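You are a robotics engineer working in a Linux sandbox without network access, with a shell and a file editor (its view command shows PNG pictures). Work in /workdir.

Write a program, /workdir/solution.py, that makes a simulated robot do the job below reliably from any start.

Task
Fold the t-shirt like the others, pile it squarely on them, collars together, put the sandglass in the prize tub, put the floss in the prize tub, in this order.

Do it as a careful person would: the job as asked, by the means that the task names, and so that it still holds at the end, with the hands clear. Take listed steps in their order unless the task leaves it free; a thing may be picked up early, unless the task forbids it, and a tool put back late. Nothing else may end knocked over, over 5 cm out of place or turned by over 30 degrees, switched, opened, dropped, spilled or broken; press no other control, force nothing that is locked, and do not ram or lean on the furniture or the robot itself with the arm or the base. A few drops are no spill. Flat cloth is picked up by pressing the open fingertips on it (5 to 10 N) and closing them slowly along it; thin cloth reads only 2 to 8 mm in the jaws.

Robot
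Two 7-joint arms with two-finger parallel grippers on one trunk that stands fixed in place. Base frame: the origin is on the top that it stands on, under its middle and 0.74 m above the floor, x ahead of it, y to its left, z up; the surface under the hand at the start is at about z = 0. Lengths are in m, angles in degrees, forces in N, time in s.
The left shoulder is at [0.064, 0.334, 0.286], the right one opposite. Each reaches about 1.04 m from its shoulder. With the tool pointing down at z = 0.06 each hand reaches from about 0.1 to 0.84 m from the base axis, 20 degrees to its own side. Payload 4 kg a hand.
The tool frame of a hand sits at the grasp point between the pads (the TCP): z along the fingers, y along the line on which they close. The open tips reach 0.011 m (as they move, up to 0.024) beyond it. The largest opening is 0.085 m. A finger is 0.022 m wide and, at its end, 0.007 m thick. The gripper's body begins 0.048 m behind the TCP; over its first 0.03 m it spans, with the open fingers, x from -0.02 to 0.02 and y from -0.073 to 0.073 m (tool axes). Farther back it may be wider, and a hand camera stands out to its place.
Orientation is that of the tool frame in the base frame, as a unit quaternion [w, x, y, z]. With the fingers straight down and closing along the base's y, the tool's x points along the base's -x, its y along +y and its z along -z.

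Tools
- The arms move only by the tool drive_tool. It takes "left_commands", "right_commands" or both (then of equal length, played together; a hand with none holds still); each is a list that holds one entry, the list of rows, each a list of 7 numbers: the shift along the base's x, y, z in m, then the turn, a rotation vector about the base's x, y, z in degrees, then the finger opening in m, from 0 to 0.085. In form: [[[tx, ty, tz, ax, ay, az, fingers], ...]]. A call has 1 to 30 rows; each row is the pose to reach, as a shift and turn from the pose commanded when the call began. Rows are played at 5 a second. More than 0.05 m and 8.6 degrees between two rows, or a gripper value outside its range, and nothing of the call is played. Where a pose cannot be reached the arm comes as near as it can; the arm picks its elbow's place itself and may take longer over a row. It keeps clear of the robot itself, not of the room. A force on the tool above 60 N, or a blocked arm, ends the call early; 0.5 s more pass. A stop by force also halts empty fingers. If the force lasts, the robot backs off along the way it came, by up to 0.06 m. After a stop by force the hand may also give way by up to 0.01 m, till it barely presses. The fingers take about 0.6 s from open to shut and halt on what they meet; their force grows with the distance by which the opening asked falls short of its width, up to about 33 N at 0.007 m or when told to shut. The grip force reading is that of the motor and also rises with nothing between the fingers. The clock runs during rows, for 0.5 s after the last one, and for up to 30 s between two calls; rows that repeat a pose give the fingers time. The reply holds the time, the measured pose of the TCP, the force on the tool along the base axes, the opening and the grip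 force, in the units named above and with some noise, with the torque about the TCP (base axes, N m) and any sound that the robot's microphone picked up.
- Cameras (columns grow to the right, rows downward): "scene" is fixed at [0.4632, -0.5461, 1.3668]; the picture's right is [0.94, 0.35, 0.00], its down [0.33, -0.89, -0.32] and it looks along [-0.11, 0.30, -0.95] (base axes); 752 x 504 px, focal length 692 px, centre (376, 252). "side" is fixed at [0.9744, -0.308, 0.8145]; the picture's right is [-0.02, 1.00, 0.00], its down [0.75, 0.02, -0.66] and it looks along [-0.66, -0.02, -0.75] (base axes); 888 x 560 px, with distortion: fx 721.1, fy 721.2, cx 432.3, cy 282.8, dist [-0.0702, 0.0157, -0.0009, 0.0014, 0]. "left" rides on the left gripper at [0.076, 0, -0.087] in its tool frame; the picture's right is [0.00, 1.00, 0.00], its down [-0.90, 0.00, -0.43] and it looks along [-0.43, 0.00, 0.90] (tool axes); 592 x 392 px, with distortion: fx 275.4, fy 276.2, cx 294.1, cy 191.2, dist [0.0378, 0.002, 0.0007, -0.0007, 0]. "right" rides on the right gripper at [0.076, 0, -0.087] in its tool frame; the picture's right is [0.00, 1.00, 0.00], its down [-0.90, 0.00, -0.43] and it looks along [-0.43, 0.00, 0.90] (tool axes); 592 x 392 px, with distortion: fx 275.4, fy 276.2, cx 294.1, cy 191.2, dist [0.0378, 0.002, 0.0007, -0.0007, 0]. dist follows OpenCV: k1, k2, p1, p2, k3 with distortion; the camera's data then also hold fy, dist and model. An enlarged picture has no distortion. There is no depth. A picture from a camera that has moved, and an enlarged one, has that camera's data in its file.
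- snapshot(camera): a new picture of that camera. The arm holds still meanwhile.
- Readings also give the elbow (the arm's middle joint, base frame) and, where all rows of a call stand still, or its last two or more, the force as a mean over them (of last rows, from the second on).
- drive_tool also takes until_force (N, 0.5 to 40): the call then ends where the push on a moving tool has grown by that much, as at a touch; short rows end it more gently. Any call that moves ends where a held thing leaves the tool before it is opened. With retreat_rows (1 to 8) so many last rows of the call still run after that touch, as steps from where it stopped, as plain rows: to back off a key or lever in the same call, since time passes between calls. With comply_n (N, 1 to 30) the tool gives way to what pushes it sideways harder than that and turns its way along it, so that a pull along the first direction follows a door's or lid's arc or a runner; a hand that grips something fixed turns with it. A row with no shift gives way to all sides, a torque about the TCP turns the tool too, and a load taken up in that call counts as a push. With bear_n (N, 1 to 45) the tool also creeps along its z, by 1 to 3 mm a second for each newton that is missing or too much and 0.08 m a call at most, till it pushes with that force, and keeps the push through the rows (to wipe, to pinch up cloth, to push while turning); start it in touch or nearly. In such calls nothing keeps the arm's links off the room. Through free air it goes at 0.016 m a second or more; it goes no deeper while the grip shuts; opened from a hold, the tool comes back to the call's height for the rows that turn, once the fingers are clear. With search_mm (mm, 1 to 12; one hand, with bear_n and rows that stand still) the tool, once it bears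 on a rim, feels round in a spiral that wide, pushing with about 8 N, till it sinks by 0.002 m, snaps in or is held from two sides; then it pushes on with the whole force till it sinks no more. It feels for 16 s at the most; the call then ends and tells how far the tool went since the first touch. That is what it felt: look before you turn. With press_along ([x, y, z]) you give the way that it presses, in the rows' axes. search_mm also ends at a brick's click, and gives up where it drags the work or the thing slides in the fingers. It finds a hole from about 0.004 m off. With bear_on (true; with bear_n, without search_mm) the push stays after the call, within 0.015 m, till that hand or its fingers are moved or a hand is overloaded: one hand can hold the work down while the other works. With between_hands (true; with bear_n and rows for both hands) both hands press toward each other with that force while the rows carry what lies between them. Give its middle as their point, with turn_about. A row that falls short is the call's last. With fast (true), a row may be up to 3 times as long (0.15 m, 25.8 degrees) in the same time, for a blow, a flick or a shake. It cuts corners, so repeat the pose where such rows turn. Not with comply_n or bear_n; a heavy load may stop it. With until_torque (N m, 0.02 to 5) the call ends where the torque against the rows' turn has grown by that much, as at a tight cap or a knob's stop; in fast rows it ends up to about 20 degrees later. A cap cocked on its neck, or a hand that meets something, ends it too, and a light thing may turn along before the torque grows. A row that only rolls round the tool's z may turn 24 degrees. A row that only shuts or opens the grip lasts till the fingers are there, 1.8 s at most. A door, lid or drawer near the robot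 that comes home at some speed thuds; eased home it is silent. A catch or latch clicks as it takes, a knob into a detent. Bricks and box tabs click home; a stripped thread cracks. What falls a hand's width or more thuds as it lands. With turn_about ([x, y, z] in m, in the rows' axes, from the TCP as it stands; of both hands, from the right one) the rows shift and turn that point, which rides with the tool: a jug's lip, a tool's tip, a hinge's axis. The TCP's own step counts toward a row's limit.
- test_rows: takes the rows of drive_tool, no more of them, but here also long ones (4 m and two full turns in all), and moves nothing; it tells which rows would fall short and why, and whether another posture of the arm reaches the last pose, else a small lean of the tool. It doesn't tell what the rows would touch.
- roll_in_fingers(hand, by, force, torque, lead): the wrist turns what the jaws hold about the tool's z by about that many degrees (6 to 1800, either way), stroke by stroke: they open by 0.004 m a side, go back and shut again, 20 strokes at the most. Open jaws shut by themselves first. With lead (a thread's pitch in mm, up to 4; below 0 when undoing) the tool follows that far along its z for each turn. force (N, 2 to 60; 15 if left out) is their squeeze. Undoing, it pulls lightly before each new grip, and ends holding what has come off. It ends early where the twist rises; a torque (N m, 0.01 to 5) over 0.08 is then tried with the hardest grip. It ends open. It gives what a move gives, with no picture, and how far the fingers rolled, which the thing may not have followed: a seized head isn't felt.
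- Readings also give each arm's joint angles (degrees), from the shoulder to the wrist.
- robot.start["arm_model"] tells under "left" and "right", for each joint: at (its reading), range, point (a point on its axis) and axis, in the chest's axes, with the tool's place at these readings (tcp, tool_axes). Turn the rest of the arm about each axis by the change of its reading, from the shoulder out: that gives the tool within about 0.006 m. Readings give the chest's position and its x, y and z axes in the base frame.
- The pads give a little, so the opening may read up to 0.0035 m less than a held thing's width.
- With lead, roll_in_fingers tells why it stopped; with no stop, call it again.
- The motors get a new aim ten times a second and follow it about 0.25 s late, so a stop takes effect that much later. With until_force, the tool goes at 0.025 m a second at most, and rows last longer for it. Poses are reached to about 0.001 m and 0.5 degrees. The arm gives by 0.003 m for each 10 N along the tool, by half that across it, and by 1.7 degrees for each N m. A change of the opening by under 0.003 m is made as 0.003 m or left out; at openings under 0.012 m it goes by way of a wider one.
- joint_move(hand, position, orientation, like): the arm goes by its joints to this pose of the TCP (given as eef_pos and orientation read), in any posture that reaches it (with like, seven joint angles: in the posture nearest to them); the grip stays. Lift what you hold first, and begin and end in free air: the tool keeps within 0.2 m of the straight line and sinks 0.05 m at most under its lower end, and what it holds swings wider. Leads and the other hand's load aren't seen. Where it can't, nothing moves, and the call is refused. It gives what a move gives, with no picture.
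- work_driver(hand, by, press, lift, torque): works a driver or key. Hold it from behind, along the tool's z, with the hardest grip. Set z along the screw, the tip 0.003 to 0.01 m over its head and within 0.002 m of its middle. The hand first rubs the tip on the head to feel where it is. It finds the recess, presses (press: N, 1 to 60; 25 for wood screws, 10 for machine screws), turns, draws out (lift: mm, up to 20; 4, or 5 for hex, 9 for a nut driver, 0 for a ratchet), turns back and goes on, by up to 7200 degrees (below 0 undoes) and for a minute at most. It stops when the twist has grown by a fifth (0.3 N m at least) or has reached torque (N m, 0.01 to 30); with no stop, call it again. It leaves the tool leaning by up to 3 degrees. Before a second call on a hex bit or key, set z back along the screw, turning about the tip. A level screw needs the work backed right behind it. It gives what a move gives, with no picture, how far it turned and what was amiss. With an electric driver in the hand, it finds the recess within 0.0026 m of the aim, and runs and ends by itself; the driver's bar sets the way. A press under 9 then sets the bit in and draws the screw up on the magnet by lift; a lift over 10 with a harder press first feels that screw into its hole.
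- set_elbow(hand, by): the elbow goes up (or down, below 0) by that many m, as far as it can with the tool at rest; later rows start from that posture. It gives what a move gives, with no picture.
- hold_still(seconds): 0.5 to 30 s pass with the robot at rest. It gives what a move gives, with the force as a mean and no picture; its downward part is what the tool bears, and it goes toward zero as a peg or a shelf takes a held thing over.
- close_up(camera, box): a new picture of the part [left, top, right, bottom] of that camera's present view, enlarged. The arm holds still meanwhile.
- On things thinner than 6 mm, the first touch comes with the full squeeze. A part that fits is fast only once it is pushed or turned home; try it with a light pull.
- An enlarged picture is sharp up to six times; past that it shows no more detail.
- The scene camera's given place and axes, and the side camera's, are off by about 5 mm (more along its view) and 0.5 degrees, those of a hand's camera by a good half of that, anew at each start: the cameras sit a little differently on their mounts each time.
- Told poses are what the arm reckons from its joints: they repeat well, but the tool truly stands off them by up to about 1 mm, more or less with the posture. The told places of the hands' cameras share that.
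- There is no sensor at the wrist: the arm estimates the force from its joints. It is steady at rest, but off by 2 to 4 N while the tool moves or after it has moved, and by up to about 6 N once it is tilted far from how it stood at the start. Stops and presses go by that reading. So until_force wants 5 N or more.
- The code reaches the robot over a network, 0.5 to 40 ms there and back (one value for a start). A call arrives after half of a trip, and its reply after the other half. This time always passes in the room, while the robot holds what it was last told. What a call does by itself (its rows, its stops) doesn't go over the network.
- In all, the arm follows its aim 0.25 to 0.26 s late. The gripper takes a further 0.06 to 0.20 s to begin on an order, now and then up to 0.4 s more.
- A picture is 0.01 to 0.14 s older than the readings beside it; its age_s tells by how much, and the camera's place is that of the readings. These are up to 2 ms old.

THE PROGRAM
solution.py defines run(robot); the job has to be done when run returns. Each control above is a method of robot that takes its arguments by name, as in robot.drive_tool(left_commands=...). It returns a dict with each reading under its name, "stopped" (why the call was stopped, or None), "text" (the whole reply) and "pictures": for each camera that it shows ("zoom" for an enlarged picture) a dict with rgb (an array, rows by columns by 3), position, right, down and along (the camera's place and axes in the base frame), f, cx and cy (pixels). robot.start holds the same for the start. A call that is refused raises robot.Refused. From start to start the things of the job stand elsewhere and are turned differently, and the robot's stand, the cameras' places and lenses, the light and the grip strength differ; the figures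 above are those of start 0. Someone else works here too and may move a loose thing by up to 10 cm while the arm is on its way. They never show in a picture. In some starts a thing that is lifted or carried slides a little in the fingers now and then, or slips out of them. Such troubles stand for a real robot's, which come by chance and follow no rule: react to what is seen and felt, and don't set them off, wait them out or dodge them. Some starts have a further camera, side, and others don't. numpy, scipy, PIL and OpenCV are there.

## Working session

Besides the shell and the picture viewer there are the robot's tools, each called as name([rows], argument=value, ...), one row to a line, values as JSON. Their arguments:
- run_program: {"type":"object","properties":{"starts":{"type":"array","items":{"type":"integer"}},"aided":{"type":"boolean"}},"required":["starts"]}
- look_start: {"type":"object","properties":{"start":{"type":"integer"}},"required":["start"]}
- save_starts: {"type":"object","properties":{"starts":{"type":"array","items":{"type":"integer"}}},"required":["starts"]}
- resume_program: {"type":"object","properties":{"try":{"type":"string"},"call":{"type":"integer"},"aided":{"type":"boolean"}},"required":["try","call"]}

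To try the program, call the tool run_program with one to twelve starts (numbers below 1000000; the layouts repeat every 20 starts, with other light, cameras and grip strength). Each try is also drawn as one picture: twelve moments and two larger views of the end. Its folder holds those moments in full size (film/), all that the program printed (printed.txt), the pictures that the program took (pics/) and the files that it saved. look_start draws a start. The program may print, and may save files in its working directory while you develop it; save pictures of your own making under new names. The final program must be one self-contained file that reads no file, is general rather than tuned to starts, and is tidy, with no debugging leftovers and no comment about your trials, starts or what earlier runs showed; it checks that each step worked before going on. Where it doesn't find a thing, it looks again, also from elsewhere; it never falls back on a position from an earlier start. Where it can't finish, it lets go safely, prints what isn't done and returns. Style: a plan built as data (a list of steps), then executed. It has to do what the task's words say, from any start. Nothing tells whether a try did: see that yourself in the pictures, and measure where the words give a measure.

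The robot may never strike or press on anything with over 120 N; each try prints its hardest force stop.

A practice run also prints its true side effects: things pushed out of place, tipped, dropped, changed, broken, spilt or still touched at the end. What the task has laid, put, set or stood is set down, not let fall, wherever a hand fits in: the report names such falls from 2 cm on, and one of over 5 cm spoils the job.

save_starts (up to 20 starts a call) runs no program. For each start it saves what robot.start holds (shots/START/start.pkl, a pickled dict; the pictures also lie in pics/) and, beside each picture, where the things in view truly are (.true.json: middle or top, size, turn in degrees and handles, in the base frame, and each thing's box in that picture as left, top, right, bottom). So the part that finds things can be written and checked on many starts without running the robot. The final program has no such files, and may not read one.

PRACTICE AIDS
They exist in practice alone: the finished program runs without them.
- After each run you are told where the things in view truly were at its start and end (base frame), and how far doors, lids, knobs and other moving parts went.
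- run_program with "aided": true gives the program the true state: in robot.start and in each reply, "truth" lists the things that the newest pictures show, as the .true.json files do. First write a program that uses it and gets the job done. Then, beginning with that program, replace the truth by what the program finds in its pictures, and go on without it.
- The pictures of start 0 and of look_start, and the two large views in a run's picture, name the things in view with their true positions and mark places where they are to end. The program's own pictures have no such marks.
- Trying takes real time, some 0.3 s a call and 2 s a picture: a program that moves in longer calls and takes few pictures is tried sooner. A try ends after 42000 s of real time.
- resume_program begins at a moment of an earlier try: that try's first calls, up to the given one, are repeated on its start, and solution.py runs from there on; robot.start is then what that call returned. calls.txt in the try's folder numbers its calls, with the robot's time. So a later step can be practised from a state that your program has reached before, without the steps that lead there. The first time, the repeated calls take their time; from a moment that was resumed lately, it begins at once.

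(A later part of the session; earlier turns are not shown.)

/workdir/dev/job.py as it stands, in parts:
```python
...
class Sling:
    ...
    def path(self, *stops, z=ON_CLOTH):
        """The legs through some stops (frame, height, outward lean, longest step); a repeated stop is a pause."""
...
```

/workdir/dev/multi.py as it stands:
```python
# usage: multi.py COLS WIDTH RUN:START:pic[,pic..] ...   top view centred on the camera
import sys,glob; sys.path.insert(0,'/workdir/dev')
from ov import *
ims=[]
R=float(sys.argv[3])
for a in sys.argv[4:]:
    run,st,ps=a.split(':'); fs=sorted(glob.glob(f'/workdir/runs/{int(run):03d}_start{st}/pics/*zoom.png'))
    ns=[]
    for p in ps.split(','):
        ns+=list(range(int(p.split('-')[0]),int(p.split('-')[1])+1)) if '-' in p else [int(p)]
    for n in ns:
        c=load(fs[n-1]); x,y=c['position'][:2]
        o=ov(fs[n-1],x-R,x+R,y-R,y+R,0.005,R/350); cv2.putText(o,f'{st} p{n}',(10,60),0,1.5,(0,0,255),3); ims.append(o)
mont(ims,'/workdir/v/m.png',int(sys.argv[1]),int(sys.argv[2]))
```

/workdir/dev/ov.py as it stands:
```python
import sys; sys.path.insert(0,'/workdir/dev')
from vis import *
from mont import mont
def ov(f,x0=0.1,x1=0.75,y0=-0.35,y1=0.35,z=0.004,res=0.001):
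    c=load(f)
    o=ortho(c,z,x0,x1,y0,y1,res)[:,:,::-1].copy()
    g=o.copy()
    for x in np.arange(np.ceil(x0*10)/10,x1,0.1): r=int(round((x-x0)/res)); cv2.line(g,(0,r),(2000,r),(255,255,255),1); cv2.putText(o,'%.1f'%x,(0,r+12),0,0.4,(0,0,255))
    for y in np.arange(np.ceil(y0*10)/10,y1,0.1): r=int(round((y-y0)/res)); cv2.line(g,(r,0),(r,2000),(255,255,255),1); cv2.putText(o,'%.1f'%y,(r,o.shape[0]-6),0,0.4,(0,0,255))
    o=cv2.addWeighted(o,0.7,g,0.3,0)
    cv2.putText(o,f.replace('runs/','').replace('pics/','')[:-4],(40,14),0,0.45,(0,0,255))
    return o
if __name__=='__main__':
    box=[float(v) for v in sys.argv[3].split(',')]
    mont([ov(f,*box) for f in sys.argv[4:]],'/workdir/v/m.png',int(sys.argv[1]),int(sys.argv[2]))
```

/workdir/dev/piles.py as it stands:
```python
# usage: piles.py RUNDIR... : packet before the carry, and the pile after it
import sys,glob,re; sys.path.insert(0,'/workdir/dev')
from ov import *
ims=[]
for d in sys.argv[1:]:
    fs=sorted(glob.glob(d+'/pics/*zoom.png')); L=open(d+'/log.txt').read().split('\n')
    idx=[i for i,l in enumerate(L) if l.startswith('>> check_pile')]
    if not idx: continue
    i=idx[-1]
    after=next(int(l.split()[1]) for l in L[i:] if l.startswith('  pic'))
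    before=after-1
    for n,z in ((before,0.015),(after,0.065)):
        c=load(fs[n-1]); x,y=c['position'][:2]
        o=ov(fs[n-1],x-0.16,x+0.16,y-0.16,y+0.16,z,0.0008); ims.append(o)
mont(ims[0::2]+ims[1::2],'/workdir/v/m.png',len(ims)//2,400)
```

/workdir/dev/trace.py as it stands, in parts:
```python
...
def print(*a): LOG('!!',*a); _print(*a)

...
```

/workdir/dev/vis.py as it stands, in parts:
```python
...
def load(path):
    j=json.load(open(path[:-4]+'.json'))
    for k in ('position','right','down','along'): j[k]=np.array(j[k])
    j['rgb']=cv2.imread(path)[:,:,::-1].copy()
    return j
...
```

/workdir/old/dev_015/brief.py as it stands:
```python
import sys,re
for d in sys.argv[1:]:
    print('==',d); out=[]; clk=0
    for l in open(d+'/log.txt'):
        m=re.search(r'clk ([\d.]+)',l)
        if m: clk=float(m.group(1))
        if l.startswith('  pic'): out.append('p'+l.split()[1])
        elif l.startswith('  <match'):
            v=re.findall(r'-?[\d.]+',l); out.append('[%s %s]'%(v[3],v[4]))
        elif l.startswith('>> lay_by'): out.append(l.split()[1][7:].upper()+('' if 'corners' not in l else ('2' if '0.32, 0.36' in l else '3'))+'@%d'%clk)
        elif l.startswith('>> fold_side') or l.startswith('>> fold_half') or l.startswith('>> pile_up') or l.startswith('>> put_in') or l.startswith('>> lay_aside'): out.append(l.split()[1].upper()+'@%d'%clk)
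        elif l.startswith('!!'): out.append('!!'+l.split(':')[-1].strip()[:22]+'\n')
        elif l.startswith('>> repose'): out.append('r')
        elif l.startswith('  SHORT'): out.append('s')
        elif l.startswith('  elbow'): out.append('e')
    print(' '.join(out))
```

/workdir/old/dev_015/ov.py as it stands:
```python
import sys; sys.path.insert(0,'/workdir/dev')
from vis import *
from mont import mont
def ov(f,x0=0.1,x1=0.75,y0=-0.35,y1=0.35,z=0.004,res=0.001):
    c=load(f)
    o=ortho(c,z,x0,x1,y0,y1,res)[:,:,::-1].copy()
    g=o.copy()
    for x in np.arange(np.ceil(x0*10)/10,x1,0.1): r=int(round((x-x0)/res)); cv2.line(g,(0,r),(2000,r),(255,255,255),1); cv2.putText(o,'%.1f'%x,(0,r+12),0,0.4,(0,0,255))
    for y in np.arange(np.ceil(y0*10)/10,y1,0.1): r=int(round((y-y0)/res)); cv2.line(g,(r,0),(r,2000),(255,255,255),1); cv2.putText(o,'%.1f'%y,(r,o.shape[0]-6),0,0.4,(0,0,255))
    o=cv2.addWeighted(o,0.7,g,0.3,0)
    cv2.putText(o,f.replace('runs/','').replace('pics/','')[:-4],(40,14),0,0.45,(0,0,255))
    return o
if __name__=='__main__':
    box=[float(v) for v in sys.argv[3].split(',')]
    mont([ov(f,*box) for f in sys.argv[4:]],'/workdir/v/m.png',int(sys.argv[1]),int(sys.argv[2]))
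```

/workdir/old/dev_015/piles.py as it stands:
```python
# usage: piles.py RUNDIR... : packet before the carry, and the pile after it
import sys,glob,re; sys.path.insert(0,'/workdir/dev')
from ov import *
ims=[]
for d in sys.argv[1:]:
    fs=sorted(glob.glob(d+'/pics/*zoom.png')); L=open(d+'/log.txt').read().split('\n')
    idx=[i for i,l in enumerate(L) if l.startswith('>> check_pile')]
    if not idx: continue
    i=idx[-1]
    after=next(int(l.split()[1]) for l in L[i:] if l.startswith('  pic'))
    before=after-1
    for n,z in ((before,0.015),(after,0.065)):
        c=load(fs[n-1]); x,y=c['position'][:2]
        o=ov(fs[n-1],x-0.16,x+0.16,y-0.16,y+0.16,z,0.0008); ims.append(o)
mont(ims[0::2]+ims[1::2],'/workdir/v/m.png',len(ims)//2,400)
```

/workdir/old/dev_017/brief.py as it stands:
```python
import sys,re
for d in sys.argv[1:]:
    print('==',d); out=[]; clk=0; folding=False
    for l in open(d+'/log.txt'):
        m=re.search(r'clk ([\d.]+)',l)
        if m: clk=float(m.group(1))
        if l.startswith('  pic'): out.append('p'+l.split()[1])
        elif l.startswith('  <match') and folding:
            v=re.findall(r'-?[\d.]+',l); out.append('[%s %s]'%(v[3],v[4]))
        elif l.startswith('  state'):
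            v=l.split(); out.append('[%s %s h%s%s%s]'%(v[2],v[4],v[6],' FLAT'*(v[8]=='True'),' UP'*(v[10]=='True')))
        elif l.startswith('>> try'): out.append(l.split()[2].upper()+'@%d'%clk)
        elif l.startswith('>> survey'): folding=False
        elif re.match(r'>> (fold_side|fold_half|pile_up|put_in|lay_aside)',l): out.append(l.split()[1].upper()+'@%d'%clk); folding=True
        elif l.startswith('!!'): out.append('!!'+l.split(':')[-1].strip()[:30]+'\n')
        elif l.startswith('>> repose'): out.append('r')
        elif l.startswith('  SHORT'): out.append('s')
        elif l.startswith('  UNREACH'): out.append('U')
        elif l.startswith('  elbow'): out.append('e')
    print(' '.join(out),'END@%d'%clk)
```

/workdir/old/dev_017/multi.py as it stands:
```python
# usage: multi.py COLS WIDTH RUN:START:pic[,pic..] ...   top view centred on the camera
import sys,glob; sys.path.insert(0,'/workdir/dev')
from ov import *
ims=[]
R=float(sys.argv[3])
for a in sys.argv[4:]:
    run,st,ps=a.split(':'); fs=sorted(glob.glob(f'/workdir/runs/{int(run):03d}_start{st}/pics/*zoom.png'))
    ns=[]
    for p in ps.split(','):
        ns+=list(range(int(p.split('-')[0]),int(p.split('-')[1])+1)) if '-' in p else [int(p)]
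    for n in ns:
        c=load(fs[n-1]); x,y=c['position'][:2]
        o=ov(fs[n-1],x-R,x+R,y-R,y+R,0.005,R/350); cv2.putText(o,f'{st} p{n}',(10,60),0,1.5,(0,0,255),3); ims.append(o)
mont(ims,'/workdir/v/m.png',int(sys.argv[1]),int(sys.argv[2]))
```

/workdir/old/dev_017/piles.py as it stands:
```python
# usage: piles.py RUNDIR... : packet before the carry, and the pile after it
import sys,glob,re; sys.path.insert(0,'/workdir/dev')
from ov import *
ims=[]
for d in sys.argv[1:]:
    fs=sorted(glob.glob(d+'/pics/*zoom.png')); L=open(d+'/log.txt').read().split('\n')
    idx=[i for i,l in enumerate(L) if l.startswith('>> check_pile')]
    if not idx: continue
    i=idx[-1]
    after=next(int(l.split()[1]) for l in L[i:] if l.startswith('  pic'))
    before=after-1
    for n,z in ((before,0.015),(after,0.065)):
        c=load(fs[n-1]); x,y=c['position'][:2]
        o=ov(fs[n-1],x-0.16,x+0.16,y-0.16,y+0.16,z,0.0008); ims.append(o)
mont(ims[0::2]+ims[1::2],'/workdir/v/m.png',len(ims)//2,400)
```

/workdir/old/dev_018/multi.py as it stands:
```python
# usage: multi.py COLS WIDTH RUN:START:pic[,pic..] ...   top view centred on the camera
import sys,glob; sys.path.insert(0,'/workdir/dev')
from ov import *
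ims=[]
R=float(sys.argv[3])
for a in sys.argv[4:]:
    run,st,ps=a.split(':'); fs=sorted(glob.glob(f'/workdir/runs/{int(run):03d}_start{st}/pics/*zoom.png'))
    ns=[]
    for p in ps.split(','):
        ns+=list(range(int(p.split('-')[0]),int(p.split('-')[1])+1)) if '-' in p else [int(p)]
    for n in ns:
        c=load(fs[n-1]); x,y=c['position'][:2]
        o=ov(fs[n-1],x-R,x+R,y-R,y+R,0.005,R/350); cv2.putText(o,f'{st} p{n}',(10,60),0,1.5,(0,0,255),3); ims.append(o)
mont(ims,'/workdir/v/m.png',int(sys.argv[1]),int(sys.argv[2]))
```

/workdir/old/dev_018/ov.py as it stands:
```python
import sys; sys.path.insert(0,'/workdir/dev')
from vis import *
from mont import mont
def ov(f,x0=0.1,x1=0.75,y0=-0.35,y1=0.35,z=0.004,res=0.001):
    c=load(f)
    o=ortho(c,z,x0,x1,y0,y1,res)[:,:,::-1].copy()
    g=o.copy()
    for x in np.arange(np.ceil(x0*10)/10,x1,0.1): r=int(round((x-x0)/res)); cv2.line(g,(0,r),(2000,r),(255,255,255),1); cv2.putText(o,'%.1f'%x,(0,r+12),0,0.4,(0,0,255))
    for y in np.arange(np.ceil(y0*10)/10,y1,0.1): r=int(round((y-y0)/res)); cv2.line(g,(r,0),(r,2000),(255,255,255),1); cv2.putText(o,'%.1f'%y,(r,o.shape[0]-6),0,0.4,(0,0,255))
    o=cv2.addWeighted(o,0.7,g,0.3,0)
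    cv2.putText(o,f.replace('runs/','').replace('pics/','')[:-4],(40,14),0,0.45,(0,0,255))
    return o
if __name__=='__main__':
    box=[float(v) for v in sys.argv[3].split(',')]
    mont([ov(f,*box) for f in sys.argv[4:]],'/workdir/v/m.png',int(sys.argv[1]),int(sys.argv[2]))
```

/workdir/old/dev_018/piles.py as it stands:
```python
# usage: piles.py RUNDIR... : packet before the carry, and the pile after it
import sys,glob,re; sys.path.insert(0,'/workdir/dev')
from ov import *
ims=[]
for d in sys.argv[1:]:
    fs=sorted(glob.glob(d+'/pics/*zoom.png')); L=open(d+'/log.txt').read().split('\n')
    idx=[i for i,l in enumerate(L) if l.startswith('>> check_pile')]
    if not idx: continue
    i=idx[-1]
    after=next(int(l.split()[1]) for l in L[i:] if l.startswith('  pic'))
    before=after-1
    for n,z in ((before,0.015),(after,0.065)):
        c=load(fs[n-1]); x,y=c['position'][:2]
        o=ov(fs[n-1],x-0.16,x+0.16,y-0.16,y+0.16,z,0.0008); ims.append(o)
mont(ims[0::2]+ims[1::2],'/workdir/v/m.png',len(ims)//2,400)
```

View /workdir/v/m.png

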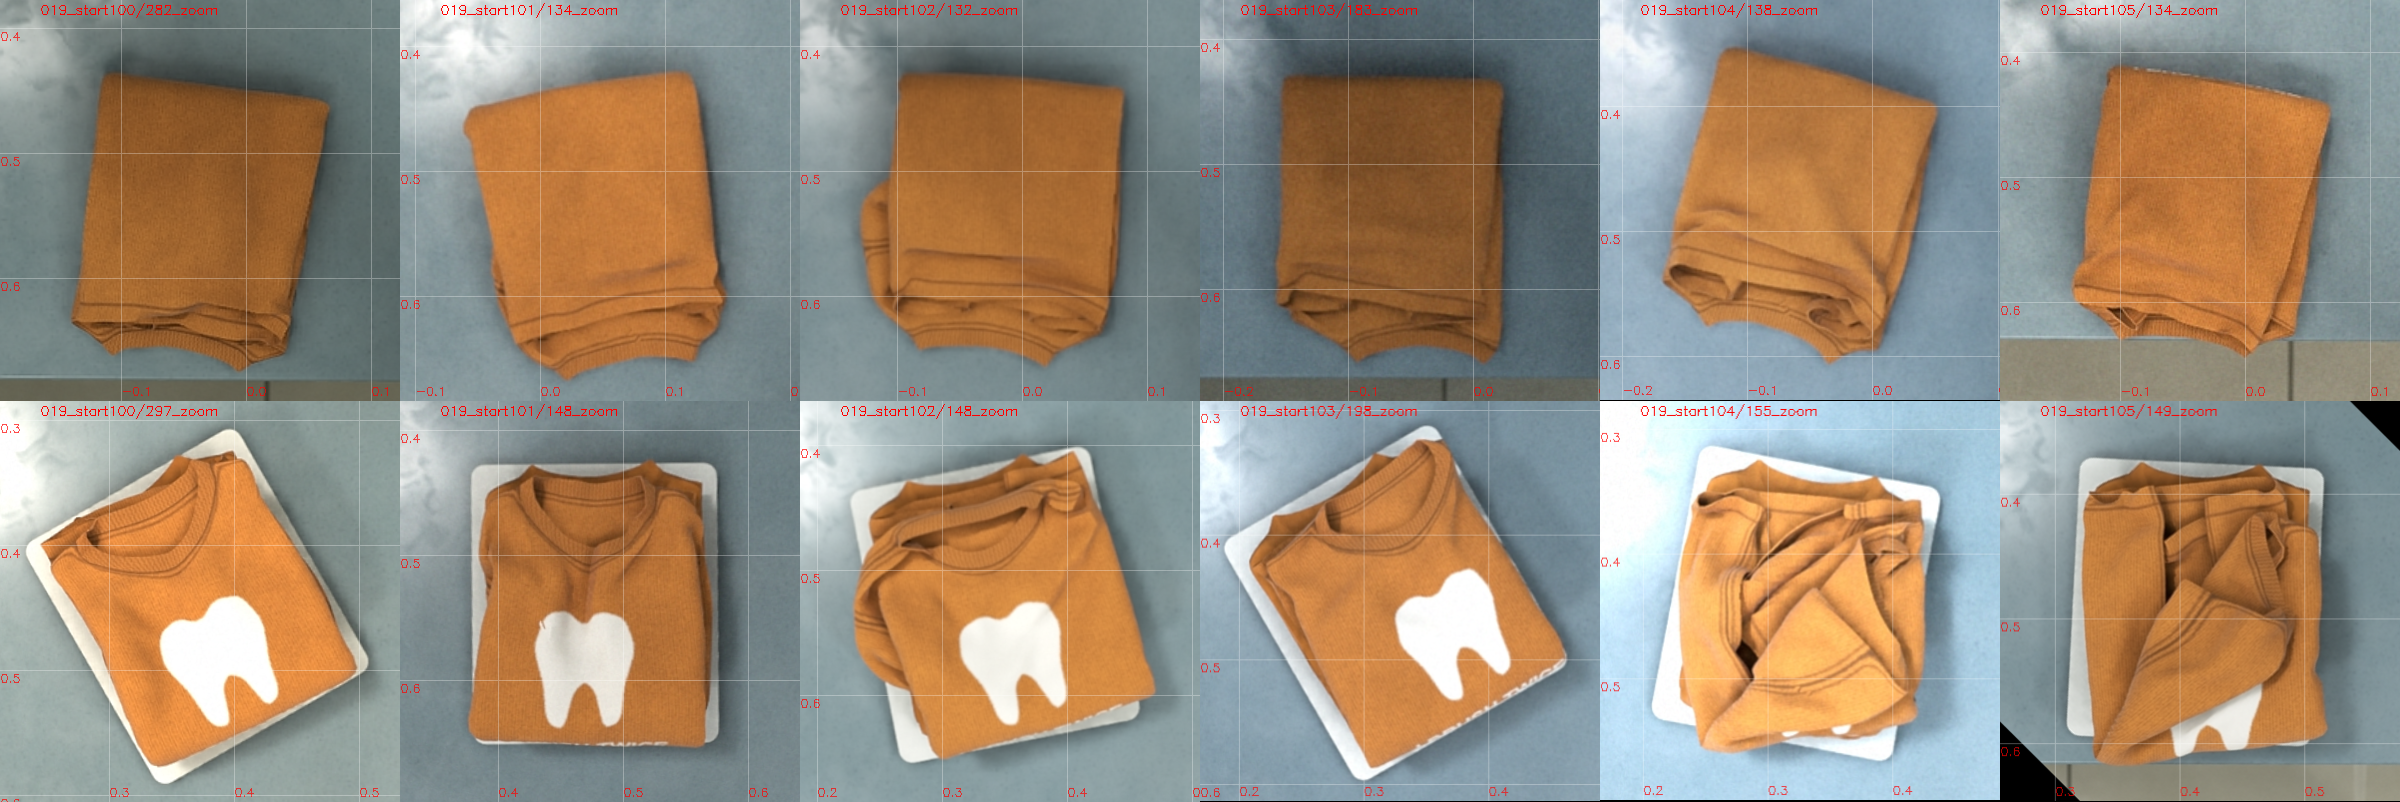

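```bash
cd /workdir && for s in 100 101 102 103 104 105 106 107 110 113 117 119; do echo == $s; awk '/>> pile_up/{f=1} f' runs/019_start$s/log.txt | grep -E "^>> pinch|<pinch|<carry|held|neat" | cut -c1-330; done
```

```text
== 100
  neat a -0.108 0.117 b -0.091 0.092 edges -0.089 0.089 tooth 0.0000 0.000 0.000
>> pinch [{'left': ([0.623, 0.016], 261.876), 'right': ([0.604, -0.113], 81.876)}]
  <pinch None real 6639 clk 372.5 None ('l', [0.6276, 0.0144, 0.0325], [2.6, 0.6, 8.1], 0.0036, [35, 66, 20, 47, -20, 74, -101]) ('r', [0.6089, -0.1121, 0.0307], [1.4, 0.0, 9.3], 0.0069, [17, 58, -6, 67, 3, 60, -121]) 
  <carry None real 6847 clk 381.5 None ('l', [0.3473, 0.3917, 0.086], [2.7, -1.1, 1.2], 0.0036, [2, 18, 17, 144, -44, 8, -64]) ('r', [0.4147, 0.2712, 0.0885], [0.6, 3.1, -0.2], 0.0063, [52, 50, -13, 78, 20, 28, -133]) 
  held [0.0036, 0.0063]
  neat a -0.111 0.113 b -0.099 0.092 edges -0.087 0.090 tooth 0.0059 0.044 -0.007
== 101
  neat a -0.110 0.122 b -0.095 0.093 edges -0.090 0.090 tooth 0.0000 0.000 0.000
>> pinch [{'left': ([0.58, 0.12], 279.181), 'right': ([0.601, -0.008], 99.181)}]
  <pinch None real 3848 clk 186.0 None ('l', [0.5835, 0.1193, 0.0319], [-2.0, -0.8, 10.5], 0.009, [12, 55, -17, 74, 14, 57, -129]) ('r', [0.6049, -0.0051, 0.0299], [-0.2, -1.1, 9.4], 0.0059, [45, 67, 41, 54, -40, 76, -92]) 
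  <carry None real 4510 clk 194.8 None ('l', [0.4723, 0.5426, 0.0866], [4.2, -1.8, 8.4], 0.0086, [-35, 32, -11, 112, 14, 26, -78]) ('r', [0.4734, 0.3999, 0.0856], [1.1, -0.9, 3.7], 0.0055, [75, 70, 46, 46, -57, 47, -124]) 
  held [0.0086, 0.0055]
  neat a -0.113 0.119 b -0.108 0.092 edges -0.093 0.089 tooth 0.0055 0.049 -0.013
== 102
  neat a -0.108 0.120 b -0.114 0.093 edges -0.103 0.091 tooth 0.0000 0.000 0.000
>> pinch [{'left': ([0.595, 0.046], 266.464), 'right': ([0.587, -0.083], 86.464)}]
  <pinch None real 4036 clk 187.0 None ('l', [0.5989, 0.0448, 0.0302], [1.8, -0.8, 7.9], 0.0072, [33, 60, 15, 62, -17, 65, -103]) ('r', [0.5909, -0.0823, 0.0299], [3.9, 1.7, 6.2], 0.0072, [18, 57, -11, 68, 7, 59, -122]) 
  <carry None real 4590 clk 195.4 None ('l', [0.4367, 0.3933, 0.0853], [2.1, 0.6, 4.3], 0.0072, [-19, 25, -13, 141, -32, -12, -62]) ('r', [0.4692, 0.2569, 0.0856], [0.4, 3.0, 5.4], 0.0069, [48, 52, -13, 73, 20, 31, -146]) 
  held [0.0072, 0.0069]
  neat a -0.112 0.113 b -0.119 0.109 edges -0.107 0.104 tooth 0.0055 0.045 0.005
== 103
  neat a -0.108 0.120 b -0.091 0.090 edges -0.089 0.089 tooth 0.0000 0.000 0.000
>> pinch [{'left': ([0.598, -0.002], 268.782), 'right': ([0.595, -0.132], 88.782)}]
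  <pinch None real 5099 clk 265.6 None ('l', [0.6004, -0.0042, 0.0288], [1.6, -1.6, 9.8], 0.0076, [39, 64, 22, 53, -23, 71, -107]) ('r', [0.6003, -0.1315, 0.0309], [0.2, -1.4, 6.6], 0.0068, [11, 57, -16, 70, 14, 59, -120]) 
  <carry None real 5655 clk 274.4 None ('l', [0.3571, 0.3485, 0.085], [0.6, 0.1, 1.7], 0.0064, [17, 20, 26, 142, -39, 14, -79]) ('r', [0.4267, 0.2332, 0.0893], [-0.3, 1.6, 4.4], 0.006, [46, 56, -24, 63, 24, 55, -129]) 
  held [0.0064, 0.006]
  neat a -0.110 0.113 b -0.089 0.100 edges -0.086 0.094 tooth 0.0056 0.044 0.025
== 104
  neat a -0.107 0.120 b -0.094 0.095 edges -0.092 0.092 tooth 0.0000 0.000 0.000
>> pinch [{'left': ([0.553, -0.011], 255.57), 'right': ([0.52, -0.137], 75.57)}]
  <pinch None real 3670 clk 184.6 None ('l', [0.5565, -0.0137, 0.0319], [3.7, -1.1, 8.1], 0.0084, [41, 59, 17, 63, -18, 65, -99]) ('r', [0.5253, -0.1369, 0.0325], [0.9, -1.3, 8.3], 0.004, [18, 48, -4, 90, 0, 47, -125]) 
  <carry None real 4224 clk 192.5 None ('l', [0.3732, 0.3998, 0.0871], [2.8, -2.3, 3.3], 0.008, [-19, 19, -7, 145, -35, -3, -33]) ('r', [0.3543, 0.2618, 0.0866], [1.0, 0.8, -0.1], 0.0032, [66, 45, 4, 87, -8, 23, -155]) 
  held [0.008, 0.0032]
  neat a -0.110 0.128 b -0.099 0.107 edges -0.095 0.103 tooth 0.0000 0.000 0.000
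== 105
  neat a -0.105 0.112 b -0.092 0.091 edges -0.090 0.090 tooth 0.0000 0.000 0.000
>> pinch [{'left': ([0.602, 0.018], 261.036), 'right': ([0.581, -0.111], 81.036)}]
  <pinch None real 3937 clk 185.4 None ('l', [0.6045, 0.0166, 0.0305], [-0.7, -1.4, 9.1], 0.0051, [33, 63, 10, 54, -11, 69, -104]) ('r', [0.5855, -0.1108, 0.0315], [0.2, -1.3, 7.4], 0.0061, [17, 55, -9, 73, 6, 56, -125]) 
  <carry None real 4433 clk 193.3 None ('l', [0.412, 0.4816, 0.084], [3.7, -1.0, 4.0], 0.0051, [-12, 25, 14, 127, -20, 18, -46]) ('r', [0.4087, 0.3467, 0.0845], [-0.5, -2.8, 0.8], 0.0035, [60, 65, -8, 39, 7, 62, -156]) 
  held [0.0051, 0.0035]
  neat a -0.110 0.135 b -0.095 0.106 edges -0.093 0.098 tooth 0.0000 0.000 0.000
== 106
  neat a -0.108 0.121 b -0.109 0.093 edges -0.101 0.092 tooth 0.0000 0.000 0.000
>> pinch [{'left': ([0.584, 0.03], 267.496), 'right': ([0.579, -0.099], 87.496)}]
  <pinch None real 4549 clk 205.3 None ('l', [0.5885, 0.0299, 0.0318], [1.7, -2.2, 9.3], 0.0081, [37, 60, 21, 62, -22, 66, -103]) ('r', [0.5839, -0.0982, 0.0321], [4.2, 1.4, 8.9], 0.0072, [17, 56, -12, 72, 9, 58, -121]) 
  <carry None real 4925 clk 213.7 None ('l', [0.4594, 0.452, 0.0869], [1.9, -2.1, 5.4], 0.0075, [-24, 26, -9, 135, -29, -8, -18]) ('r', [0.4093, 0.3261, 0.0879], [1.4, 1.5, 2.6], 0.0067, [63, 54, 2, 67, -3, 33, -163]) 
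  held [0.0075, 0.0067]
  neat a -0.111 0.109 b -0.104 0.106 edges -0.099 0.101 tooth 0.0045 0.048 -0.004
== 107
  neat a -0.105 0.115 b -0.091 0.091 edges -0.090 0.090 tooth 0.0000 0.000 0.000
>> pinch [{'left': ([0.598, 0.128], 277.519), 'right': ([0.615, -0.001], 97.519)}]
  <pinch None real 3940 clk 186.4 None ('l', [0.6028, 0.1288, 0.0314], [1.6, -2.0, 5.8], 0.0053, [17, 56, -4, 70, 1, 59, -118]) ('r', [0.6199, 0.0008, 0.0327], [2.6, 0.3, 7.1], 0.0033, [35, 66, 16, 46, -16, 74, -105]) 
  <carry None real 4360 clk 194.1 None ('l', [0.4459, 0.4797, 0.0843], [0.8, -1.9, -1.1], 0.0023, [-21, 28, 0, 121, 0, 21, -60]) ('r', [0.4252, 0.3465, 0.0853], [1.6, -1.9, 2.1], 0.0033, [68, 65, 20, 41, -21, 60, -153]) 
  held [0.0023, 0.0033]
  neat a -0.108 0.174 b -0.095 0.102 edges -0.086 0.097 tooth 0.0000 0.000 0.000
== 110
  neat a -0.108 0.118 b -0.092 0.092 edges -0.090 0.090 tooth 0.0000 0.000 0.000
>> pinch [{'left': ([0.576, 0.011], 260.972), 'right': ([0.556, -0.118], 80.972)}]
  <pinch None real 4845 clk 224.4 None ('l', [0.5815, 0.009, 0.0306], [1.9, -0.4, 10.4], 0.0084, [38, 60, 17, 61, -18, 66, -102]) ('r', [0.5611, -0.1169, 0.0325], [1.0, -1.0, 10.9], 0.0087, [18, 52, -6, 79, 3, 53, -123]) 
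  <carry None real 5399 clk 232.9 None ('l', [0.4418, 0.4511, 0.0852], [1.9, -3.5, 5.4], 0.0087, [-24, 26, -8, 138, -22, -10, -27]) ('r', [0.3973, 0.3232, 0.0892], [2.1, -0.3, 3.8], 0.0073, [64, 53, 3, 69, -6, 32, -161]) 
  held [0.0087, 0.0073]
  neat a -0.111 0.110 b -0.090 0.096 edges -0.089 0.094 tooth 0.0053 0.044 0.002
== 113
  neat a -0.110 0.119 b -0.094 0.094 edges -0.093 0.092 tooth 0.0000 0.000 0.000
>> pinch [{'left': ([0.567, 0.041], 268.367), 'right': ([0.563, -0.089], 88.367)}]
  <pinch None real 3960 clk 205.0 None ('l', [0.5691, 0.0405, 0.031], [-1.8, 0.2, 14.1], 0.0092, [37, 57, 18, 68, -19, 62, -105]) ('r', [0.5677, -0.0884, 0.0307], [1.4, -1.5, 8.0], 0.0073, [16, 55, -17, 74, 14, 57, -126]) 
  <carry None real 4552 clk 213.5 None ('l', [0.325, 0.4297, 0.0869], [3.1, 0.8, 5.8], 0.0076, [0, 18, 25, 144, -40, 12, -61]) ('r', [0.3945, 0.3166, 0.0904], [0.9, 3.7, 4.8], 0.0065, [55, 64, -24, 43, 24, 66, -130]) 
  held [0.0076, 0.0065]
  neat a -0.112 0.105 b -0.097 0.098 edges -0.094 0.089 tooth 0.0053 0.036 -0.003
== 117
  neat a -0.107 0.113 b -0.104 0.093 edges -0.098 0.092 tooth 0.0000 0.000 0.000
>> pinch [{'left': ([0.503, 0.164], 285.051), 'right': ([0.536, 0.038], 105.051)}]
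  <pinch None real 4037 clk 194.2 None ('l', [0.5068, 0.1645, 0.0312], [3.1, -0.3, 5.5], 0.0044, [12, 46, -11, 95, 7, 43, -130]) ('r', [0.5406, 0.0393, 0.0296], [1.9, 1.1, 6.7], 0.0068, [45, 60, 19, 63, -20, 65, -100]) 
  <carry None real 4602 clk 203.4 None ('l', [0.3988, 0.5505, 0.086], [1.4, 0.0, 3.0], 0.004, [-34, 25, -1, 138, -5, -8, -70]) ('r', [0.4402, 0.4203, 0.0843], [1.6, 1.4, 2.1], 0.004, [71, 68, 26, 43, -32, 44, -121]) 
  held [0.004, 0.004]
  neat a -0.105 0.152 b -0.087 0.110 edges -0.086 0.104 tooth 0.0000 0.000 0.000
== 119
  neat a -0.104 0.111 b -0.092 0.092 edges -0.090 0.091 tooth 0.0000 0.000 0.000
>> pinch [{'left': ([0.531, 0.16], 288.055), 'right': ([0.571, 0.036], 108.055)}]
  <pinch None real 3214 clk 165.0 None ('l', [0.5369, 0.1605, 0.0304], [1.3, -0.3, 6.1], 0.0065, [7, 50, -18, 89, 15, 48, -138]) ('r', [0.5759, 0.0383, 0.0309], [2.3, 0.2, 6.7], 0.0073, [46, 65, 31, 53, -30, 73, -92]) 
  <carry None real 3786 clk 173.5 None ('l', [0.5071, 0.4921, 0.0856], [1.5, -0.1, 2.2], 0.0039, [-29, 34, -13, 109, 16, 29, -84]) ('r', [0.5042, 0.3532, 0.0848], [0.2, -1.1, 0.6], 0.0039, [68, 68, 37, 44, -43, 52, -130]) 
  held [0.0039, 0.0039]
  neat a -0.108 0.137 b -0.095 0.098 edges -0.093 0.088 tooth 0.0000 0.000 0.000
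```

```bash
cd /workdir && python3 dev/piles.py runs/019_start106 runs/019_start107 runs/019_start110 runs/019_start113 runs/019_start117 runs/019_start119; python3 - <<'E'
import json
d=json.load(open('/workdir/shots/0/pics/000_scene.true.json')) if __import__('os').path.exists('/workdir/shots/0/pics/000_scene.true.json') else None
import glob
if d is None: 
    f=glob.glob('/workdir/shots/*/*/*.true.json')+glob.glob('/workdir/shots/*/*.true.json'); print(f[:3]); d=json.load(open(f[0]))
print(json.dumps(d)[:3500])
E
```

```text
{"time_s": 0.0, "things": [{"name": "orange t-shirt", "centre": [0.423, -0.061, 0.032], "corners": [[0.352, 0.039, 0.004], [0.322, -0.01, 0.004], [0.471, -0.178, 0.008], [0.522, -0.105, 0.002]], "top_z": 0.111, "own_corners": [[0.344, -0.065, 0.001], [0.416, -0.057, 0.001], [0.472, -0.159, 0.001], [0.368, 0.016, 0.001]], "lies_open": 0.2, "neck": [0.507, -0.083, 0.005], "box": [397, 202, 486, 313]}, {"name": "sandglass", "centre": [0.536, -0.327, 0.041], "size": [0.027, 0.027, 0.07], "yaw": -43.0, "tilt": 0, "foot_top_z": [0.006, 0.076], "box": [447, 382, 465, 401]}, {"name": "prize tub", "top": [0.384, -0.394, 0.006], "size": [0.104, 0.094], "yaw": 111.0}, {"name": "floss", "centre": [0.582, -0.369, 0.027], "size": [0.04, 0.018, 0.042], "yaw": -43.0, "tilt": 0, "foot_top_z": [0.006, 0.048], "box": [462, 411, 481, 434]}, {"name": "prize tub", "centre": [0.384, -0.394, 0.019], "size": [0.11, 0.1, 0.037], "yaw": 111.0, "tilt": 0, "foot_top_z": [0.0, 0.037], "box": [342, 368, 396, 429]}, {"name": "white gift tray", "centre": [0.561, -0.35, 0.006], "size": [0.13, 0.08, 0.011], "yaw": -43.0, "tilt": 0, "foot_top_z": [0.0, 0.011], "box": [431, 373, 496, 449]}]}
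```

View /workdir/v/m.png

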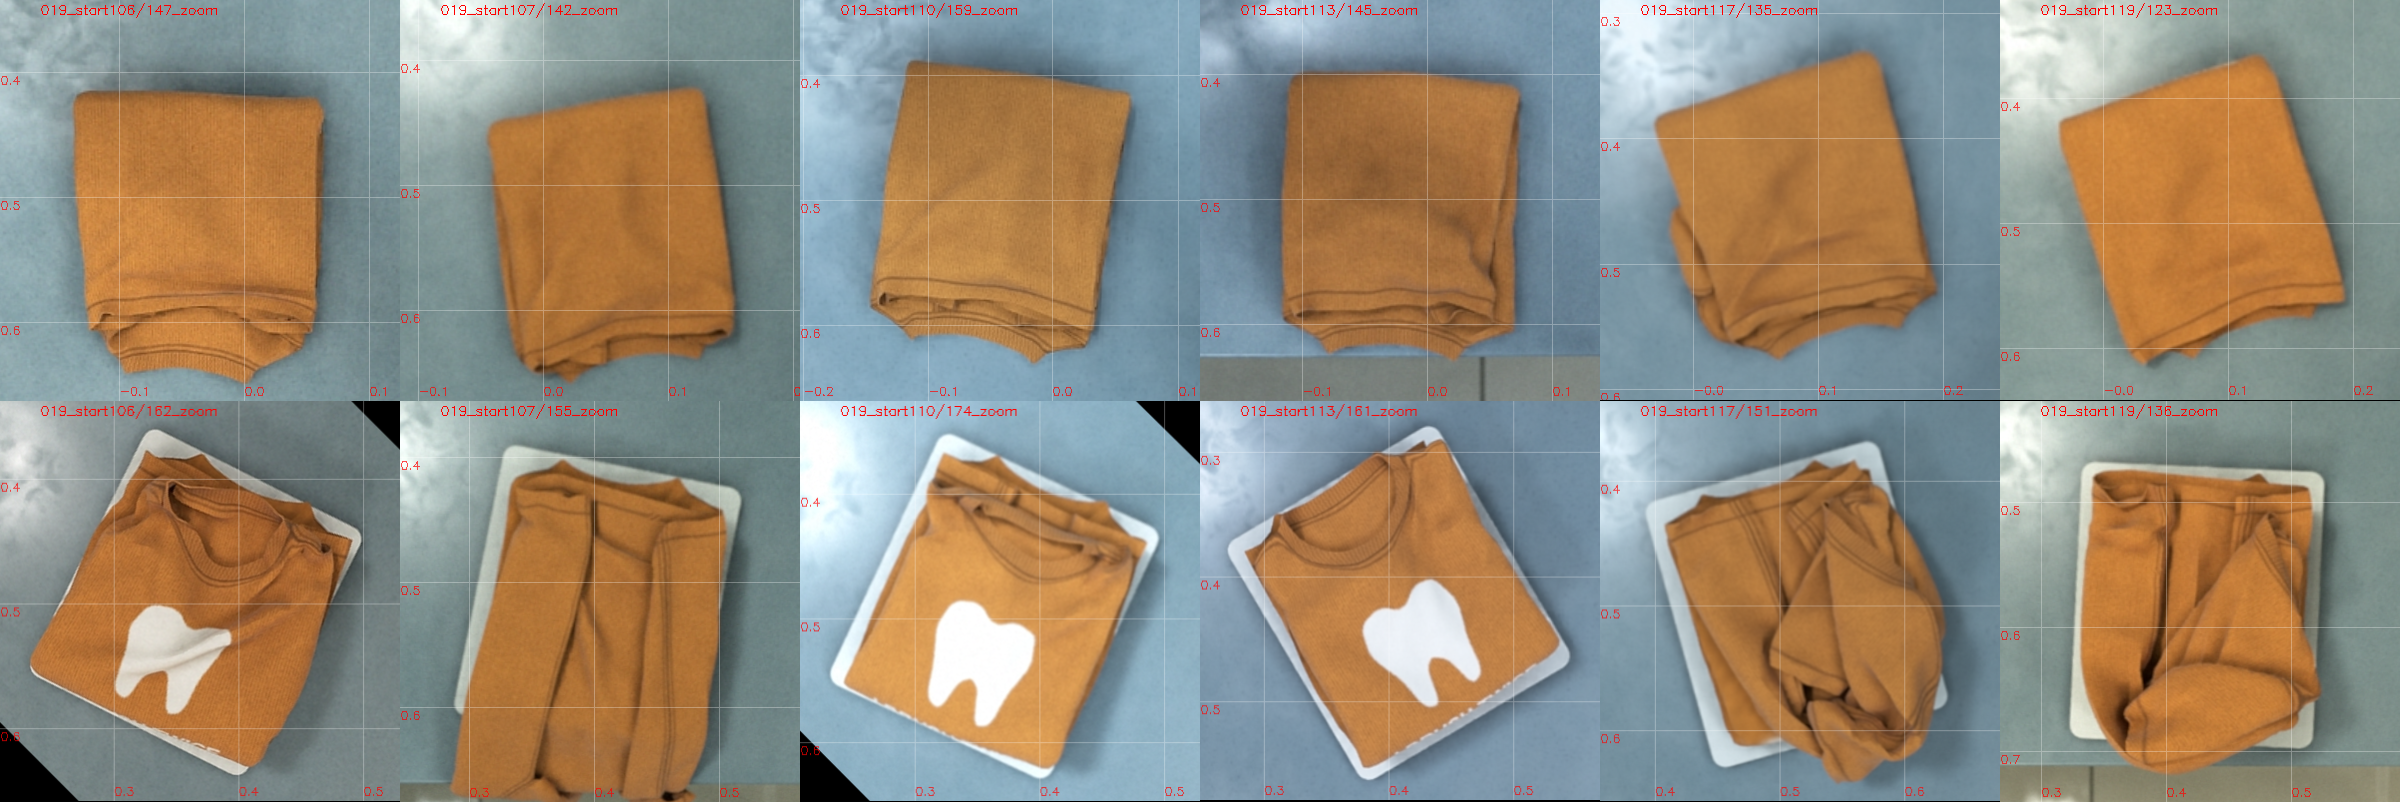

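```bash
cd /workdir && python3 dev/brief.py runs/019_start1{00,01,02,03,04,05,06,07,10,13,17,19}
```

```text
== runs/019_start100
p1 p2 p3 s p4 [0.260 0.000 h0.206] TIP@13 p5 [0.492 0.000 h0.202 UP] TIP@32 U U U r p6 [0.492 0.001 h0.230] ENDS@64 p7 [0.551 0.003 h0.015] SLEEVES@82 e p8 [0.635 0.000 h0.149] SLEEVES@99 p9 [0.613 0.000 h0.091] TIP@119 U p10 [0.483 0.002 h0.252] ENDS@140 e p11 [0.667 0.000 h0.208 UP] SLEEVES@160 p12 [0.823 0.000 h0.006] HEM@179 e e p13 [1.000 0.000 h0.006 FLAT] HEM@203 U U U U t r r t s e r r t t e r r t t e r r t t e r r t t e r r t SLEEVES@223 t e r r p14 [0.880 0.000 h0.005] HEM@250 e e p15 [1.000 0.000 h0.010 FLAT] HEM@276 p16 FOLD_SIDE@297 p17 [1.0 0.0] e FOLD_SIDE@318 p18 [1.0 0.0] TUCK_IN@331 p19 [1.0 0.0] FOLD_HALF@334 p20 [1.0 0.0] e PILE_UP@352 e e p21 p22 [0.998 0.0] {a -0.108 0.117 b -0.091 0.092 edges -0.089 0.089 tooth 0.0000 0.000 0.000} e t e p23 {a -0.111 0.113 b -0.099 0.092 edges -0.087 0.090 tooth 0.0059 0.044 -0.007} END@394
== runs/019_start101
p1 p2 p3 e s p4 [0.262 0.000 h0.206] TIP@14 e p5 [0.478 0.000 h0.204] ENDS@35 e p6 [0.624 0.000 h0.223] SLEEVES@55 p7 [0.717 0.015 h0.006] HEM@73 e p8 [1.000 0.000 h0.005 FLAT UP] HEM@95 e p9 FOLD_SIDE@119 p10 [1.0 0.0] FOLD_SIDE@135 p11 [0.997 0.0] TUCK_IN@149 p12 [0.997 0.0] FOLD_HALF@151 p13 [0.997 0.0] e PILE_UP@168 e p14 p15 [0.991 0.001] {a -0.110 0.122 b -0.095 0.093 edges -0.090 0.090 tooth 0.0000 0.000 0.000} e p16 {a -0.113 0.119 b -0.108 0.092 edges -0.093 0.089 tooth 0.0055 0.049 -0.013} !!something sticks out of the fo
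 END@203
== runs/019_start102
t p1 p2 p3 s p4 [0.256 0.000 h0.205] TIP@13 p5 [0.546 0.000 h0.134] ENDS@29 p6 [0.605 0.000 h0.231] SLEEVES@52 e p7 [0.756 0.000 h0.005] HEM@72 e e p8 [0.999 0.000 h0.008 FLAT UP] HEM@98 e p9 FOLD_SIDE@120 p10 [0.994 0.0] FOLD_SIDE@134 p11 [0.999 0.0] TUCK_IN@150 p12 [1.0 0.0] FOLD_HALF@153 p13 [1.0 0.0] e PILE_UP@173 p14 p15 [0.992 0.015] {a -0.108 0.120 b -0.114 0.093 edges -0.103 0.091 tooth 0.0000 0.000 0.000} e e p16 {a -0.112 0.113 b -0.119 0.109 edges -0.107 0.104 tooth 0.0055 0.045 0.005} !!the folded shirt does not lie 
 END@205
== runs/019_start103
t p1 p2 p3 e s p4 [0.227 0.000 h0.216] TIP@16 e p5 [0.459 0.001 h0.234] ENDS@35 e p6 [0.507 0.000 h0.254] SLEEVES@55 p7 [0.395 0.001 h0.271] TIP@75 U U p8 [0.424 0.003 h0.258] ENDS@95 e r p9 [0.585 0.001 h0.234] SLEEVES@129 p10 [0.774 0.000 h0.016] HEM@146 p11 p12 [0.989 0.000 h0.010 FLAT UP] HEM@164 p13 FOLD_SIDE@190 p14 [0.998 0.0] e e FOLD_SIDE@210 p15 [1.0 0.0] TUCK_IN@224 p16 [0.994 0.002] FOLD_HALF@227 p17 [0.987 0.001] e PILE_UP@245 e p18 p19 [0.989 0.0] {a -0.108 0.120 b -0.091 0.090 edges -0.089 0.089 tooth 0.0000 0.000 0.000} e t e p20 {a -0.110 0.113 b -0.089 0.100 edges -0.086 0.094 tooth 0.0056 0.044 0.025} !!the front of the folded shirt 
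 !!lay it on the pile
 END@287
== runs/019_start104
p1 p2 p3 e s p4 [0.253 0.000 h0.208] TIP@16 p5 [0.484 0.005 h0.236] ENDS@33 p6 [0.600 0.000 h0.221] SLEEVES@50 p7 [0.742 0.010 h0.015] HEM@69 p8 p9 [0.968 0.000 h0.012 UP] HEM@87 s p10 FOLD_SIDE@110 p11 [1.0 0.0] e FOLD_SIDE@128 p12 [1.0 0.0] TUCK_IN@140 p13 [1.0 0.0] FOLD_HALF@143 p14 [0.999 0.0] r e PILE_UP@166 e p15 p16 [0.995 0.0] {a -0.107 0.120 b -0.094 0.095 edges -0.092 0.092 tooth 0.0000 0.000 0.000} e e e p17 {a -0.110 0.128 b -0.099 0.107 edges -0.095 0.103 tooth 0.0000 0.000 0.000} !!the front of the folded shirt 
 !!lay it on the pile
 END@207
== runs/019_start105
p1 p2 p3 s p4 [0.230 0.000 h0.183] TIP@14 p5 [0.357 0.000 h0.248] TIP@31 p6 [0.412 0.014 h0.244] ENDS@47 e p7 [0.779 0.000 h0.018] HEM@69 e p8 [0.989 0.000 h0.016 FLAT] HEM@89 p9 FOLD_SIDE@113 e p10 [0.996 0.0] FOLD_SIDE@132 p11 [0.976 0.0] TUCK_IN@145 p12 [0.991 0.0] FOLD_HALF@147 p13 [0.988 0.0] e PILE_UP@166 e e p14 p15 [0.986 0.0] {a -0.105 0.112 b -0.092 0.091 edges -0.090 0.090 tooth 0.0000 0.000 0.000} e e p16 {a -0.110 0.135 b -0.095 0.106 edges -0.093 0.098 tooth 0.0000 0.000 0.000} !!the front of the folded shirt 
 !!lay it on the pile
 END@204
== runs/019_start106
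p1 p2 p3 s p4 [0.254 0.000 h0.212] TIP@14 p5 [0.456 0.000 h0.224] ENDS@31 e p6 [0.581 0.000 h0.239] SLEEVES@58 p7 [0.785 0.000 h0.007] HEM@77 e e p8 [0.992 0.000 h0.014 FLAT UP] HEM@100 e e p9 FOLD_SIDE@124 p10 [0.996 0.0] FOLD_SIDE@141 p11 [0.997 0.0] TUCK_IN@155 p12 [1.0 0.007] p13 [0.993 0.0] FOLD_HALF@170 p14 [0.993 0.0] e PILE_UP@187 e e p15 p16 [0.99 0.01] {a -0.108 0.121 b -0.109 0.093 edges -0.101 0.092 tooth 0.0000 0.000 0.000} e e p17 {a -0.111 0.109 b -0.104 0.106 edges -0.099 0.101 tooth 0.0045 0.048 -0.004} END@225
== runs/019_start107
t p1 p2 p3 e s p4 [0.231 0.001 h0.203] TIP@14 p5 [0.410 0.000 h0.228] TIP@33 p6 [0.443 0.004 h0.221] ENDS@51 e p7 [0.791 0.000 h0.015] HEM@70 e e p8 p9 [0.988 0.000 h0.012 FLAT] HEM@90 e e p10 FOLD_SIDE@118 p11 [1.0 0.0] FOLD_SIDE@135 p12 [0.998 0.0] e TUCK_IN@149 p13 [1.0 0.0] FOLD_HALF@151 p14 [1.0 0.0] e PILE_UP@168 e p15 e p16 [0.988 0.0] {a -0.105 0.115 b -0.091 0.091 edges -0.090 0.090 tooth 0.0000 0.000 0.000} e p17 {a -0.108 0.174 b -0.095 0.102 edges -0.086 0.097 tooth 0.0000 0.000 0.000} !!the folded shirt does not lie 
 !!the front of the folded shirt 
 !!lay it on the pile
 END@201
== runs/019_start110
t p1 p2 p3 s p4 [0.225 0.000 h0.205] TIP@13 p5 [0.431 0.002 h0.233] TIP@31 p6 [0.439 0.012 h0.176] ENDS@50 p7 [0.439 0.000 h0.248] TRAILING@69 e p8 [0.811 0.000 h0.018] HEM@88 p9 [0.820 0.022 h0.018] HEM@107 p10 [0.990 0.000 h0.007 FLAT] HEM@127 e s e p11 FOLD_SIDE@152 p12 [1.0 0.0] e FOLD_SIDE@172 p13 [1.0 0.0] TUCK_IN@184 p14 [1.0 0.0] FOLD_HALF@187 p15 [1.0 0.0] e PILE_UP@205 e e p16 p17 [0.998 0.0] {a -0.108 0.118 b -0.092 0.092 edges -0.090 0.090 tooth 0.0000 0.000 0.000} e e p18 {a -0.111 0.110 b -0.090 0.096 edges -0.089 0.094 tooth 0.0053 0.044 0.002} END@245
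== runs/019_start113
e r p1 p2 p3 e s p4 [0.224 0.001 h0.206] TIP@24 p5 [0.470 0.000 h0.196] TIP@41 p6 [0.364 0.000 h0.259] ENDS@61 e p7 [0.735 0.015 h0.026] HEM@83 e e p8 p9 [0.949 0.000 h0.024] HEM@109 s p10 FOLD_SIDE@132 p11 [0.999 0.0] e e FOLD_SIDE@150 p12 [0.999 0.0] TUCK_IN@165 p13 [0.999 0.0] FOLD_HALF@168 p14 [0.997 0.0] e PILE_UP@185 e p15 p16 [0.995 0.0] {a -0.110 0.119 b -0.094 0.094 edges -0.093 0.092 tooth 0.0000 0.000 0.000} e s t e e p17 {a -0.112 0.105 b -0.097 0.098 edges -0.094 0.089 tooth 0.0053 0.036 -0.003} END@235
== runs/019_start117
t p1 p2 p3 e s p4 [0.223 0.000 h0.169] TIP@15 p5 [0.414 0.001 h0.235] ENDS@31 p6 [0.598 0.000 h0.230] SLEEVES@52 e p7 [0.789 0.000 h0.014] HEM@73 e p8 [1.000 0.000 h0.006 FLAT UP] HEM@96 e e p9 FOLD_SIDE@121 p10 p11 [1.0 0.0] e FOLD_SIDE@143 p12 [0.999 0.0] TUCK_IN@158 p13 [0.991 0.002] FOLD_HALF@161 p14 [0.993 0.002] PILE_UP@176 e p15 p16 [0.989 0.001] {a -0.107 0.113 b -0.104 0.093 edges -0.098 0.092 tooth 0.0000 0.000 0.000} e e e p17 {a -0.105 0.152 b -0.087 0.110 edges -0.086 0.104 tooth 0.0000 0.000 0.000} !!the folded shirt does not lie 
 !!the front of the folded shirt 
 !!lay it on the pile
 END@213
== runs/019_start119
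t p1 p2 p3 e s p4 [0.229 0.000 h0.204] TIP@14 p5 [0.465 0.000 h0.219] ENDS@31 p6 [0.536 0.006 h0.165 UP] SLEEVES@49 e r p7 [0.890 0.000 h0.009 UP] HEM@79 e e p8 FOLD_SIDE@103 p9 [1.0 0.0] e FOLD_SIDE@121 p10 [0.999 0.0] TUCK_IN@133 p11 [1.0 0.0] FOLD_HALF@135 p12 [1.0 0.0] PILE_UP@153 p13 p14 [0.995 0.0] {a -0.104 0.111 b -0.092 0.092 edges -0.090 0.091 tooth 0.0000 0.000 0.000} p15 {a -0.108 0.137 b -0.095 0.098 edges -0.093 0.088 tooth 0.0000 0.000 0.000} !!the folded shirt does not lie 
 !!the front of the folded shirt 
 !!lay it on the pile
 END@182
```

```bash
cd /workdir && python3 dev/multi.py 6 380 0.3 19:102:8-13 19:106:8-12,14 19:117:8,9,11-14 19:101:8-13
```

```text
(no output)
```

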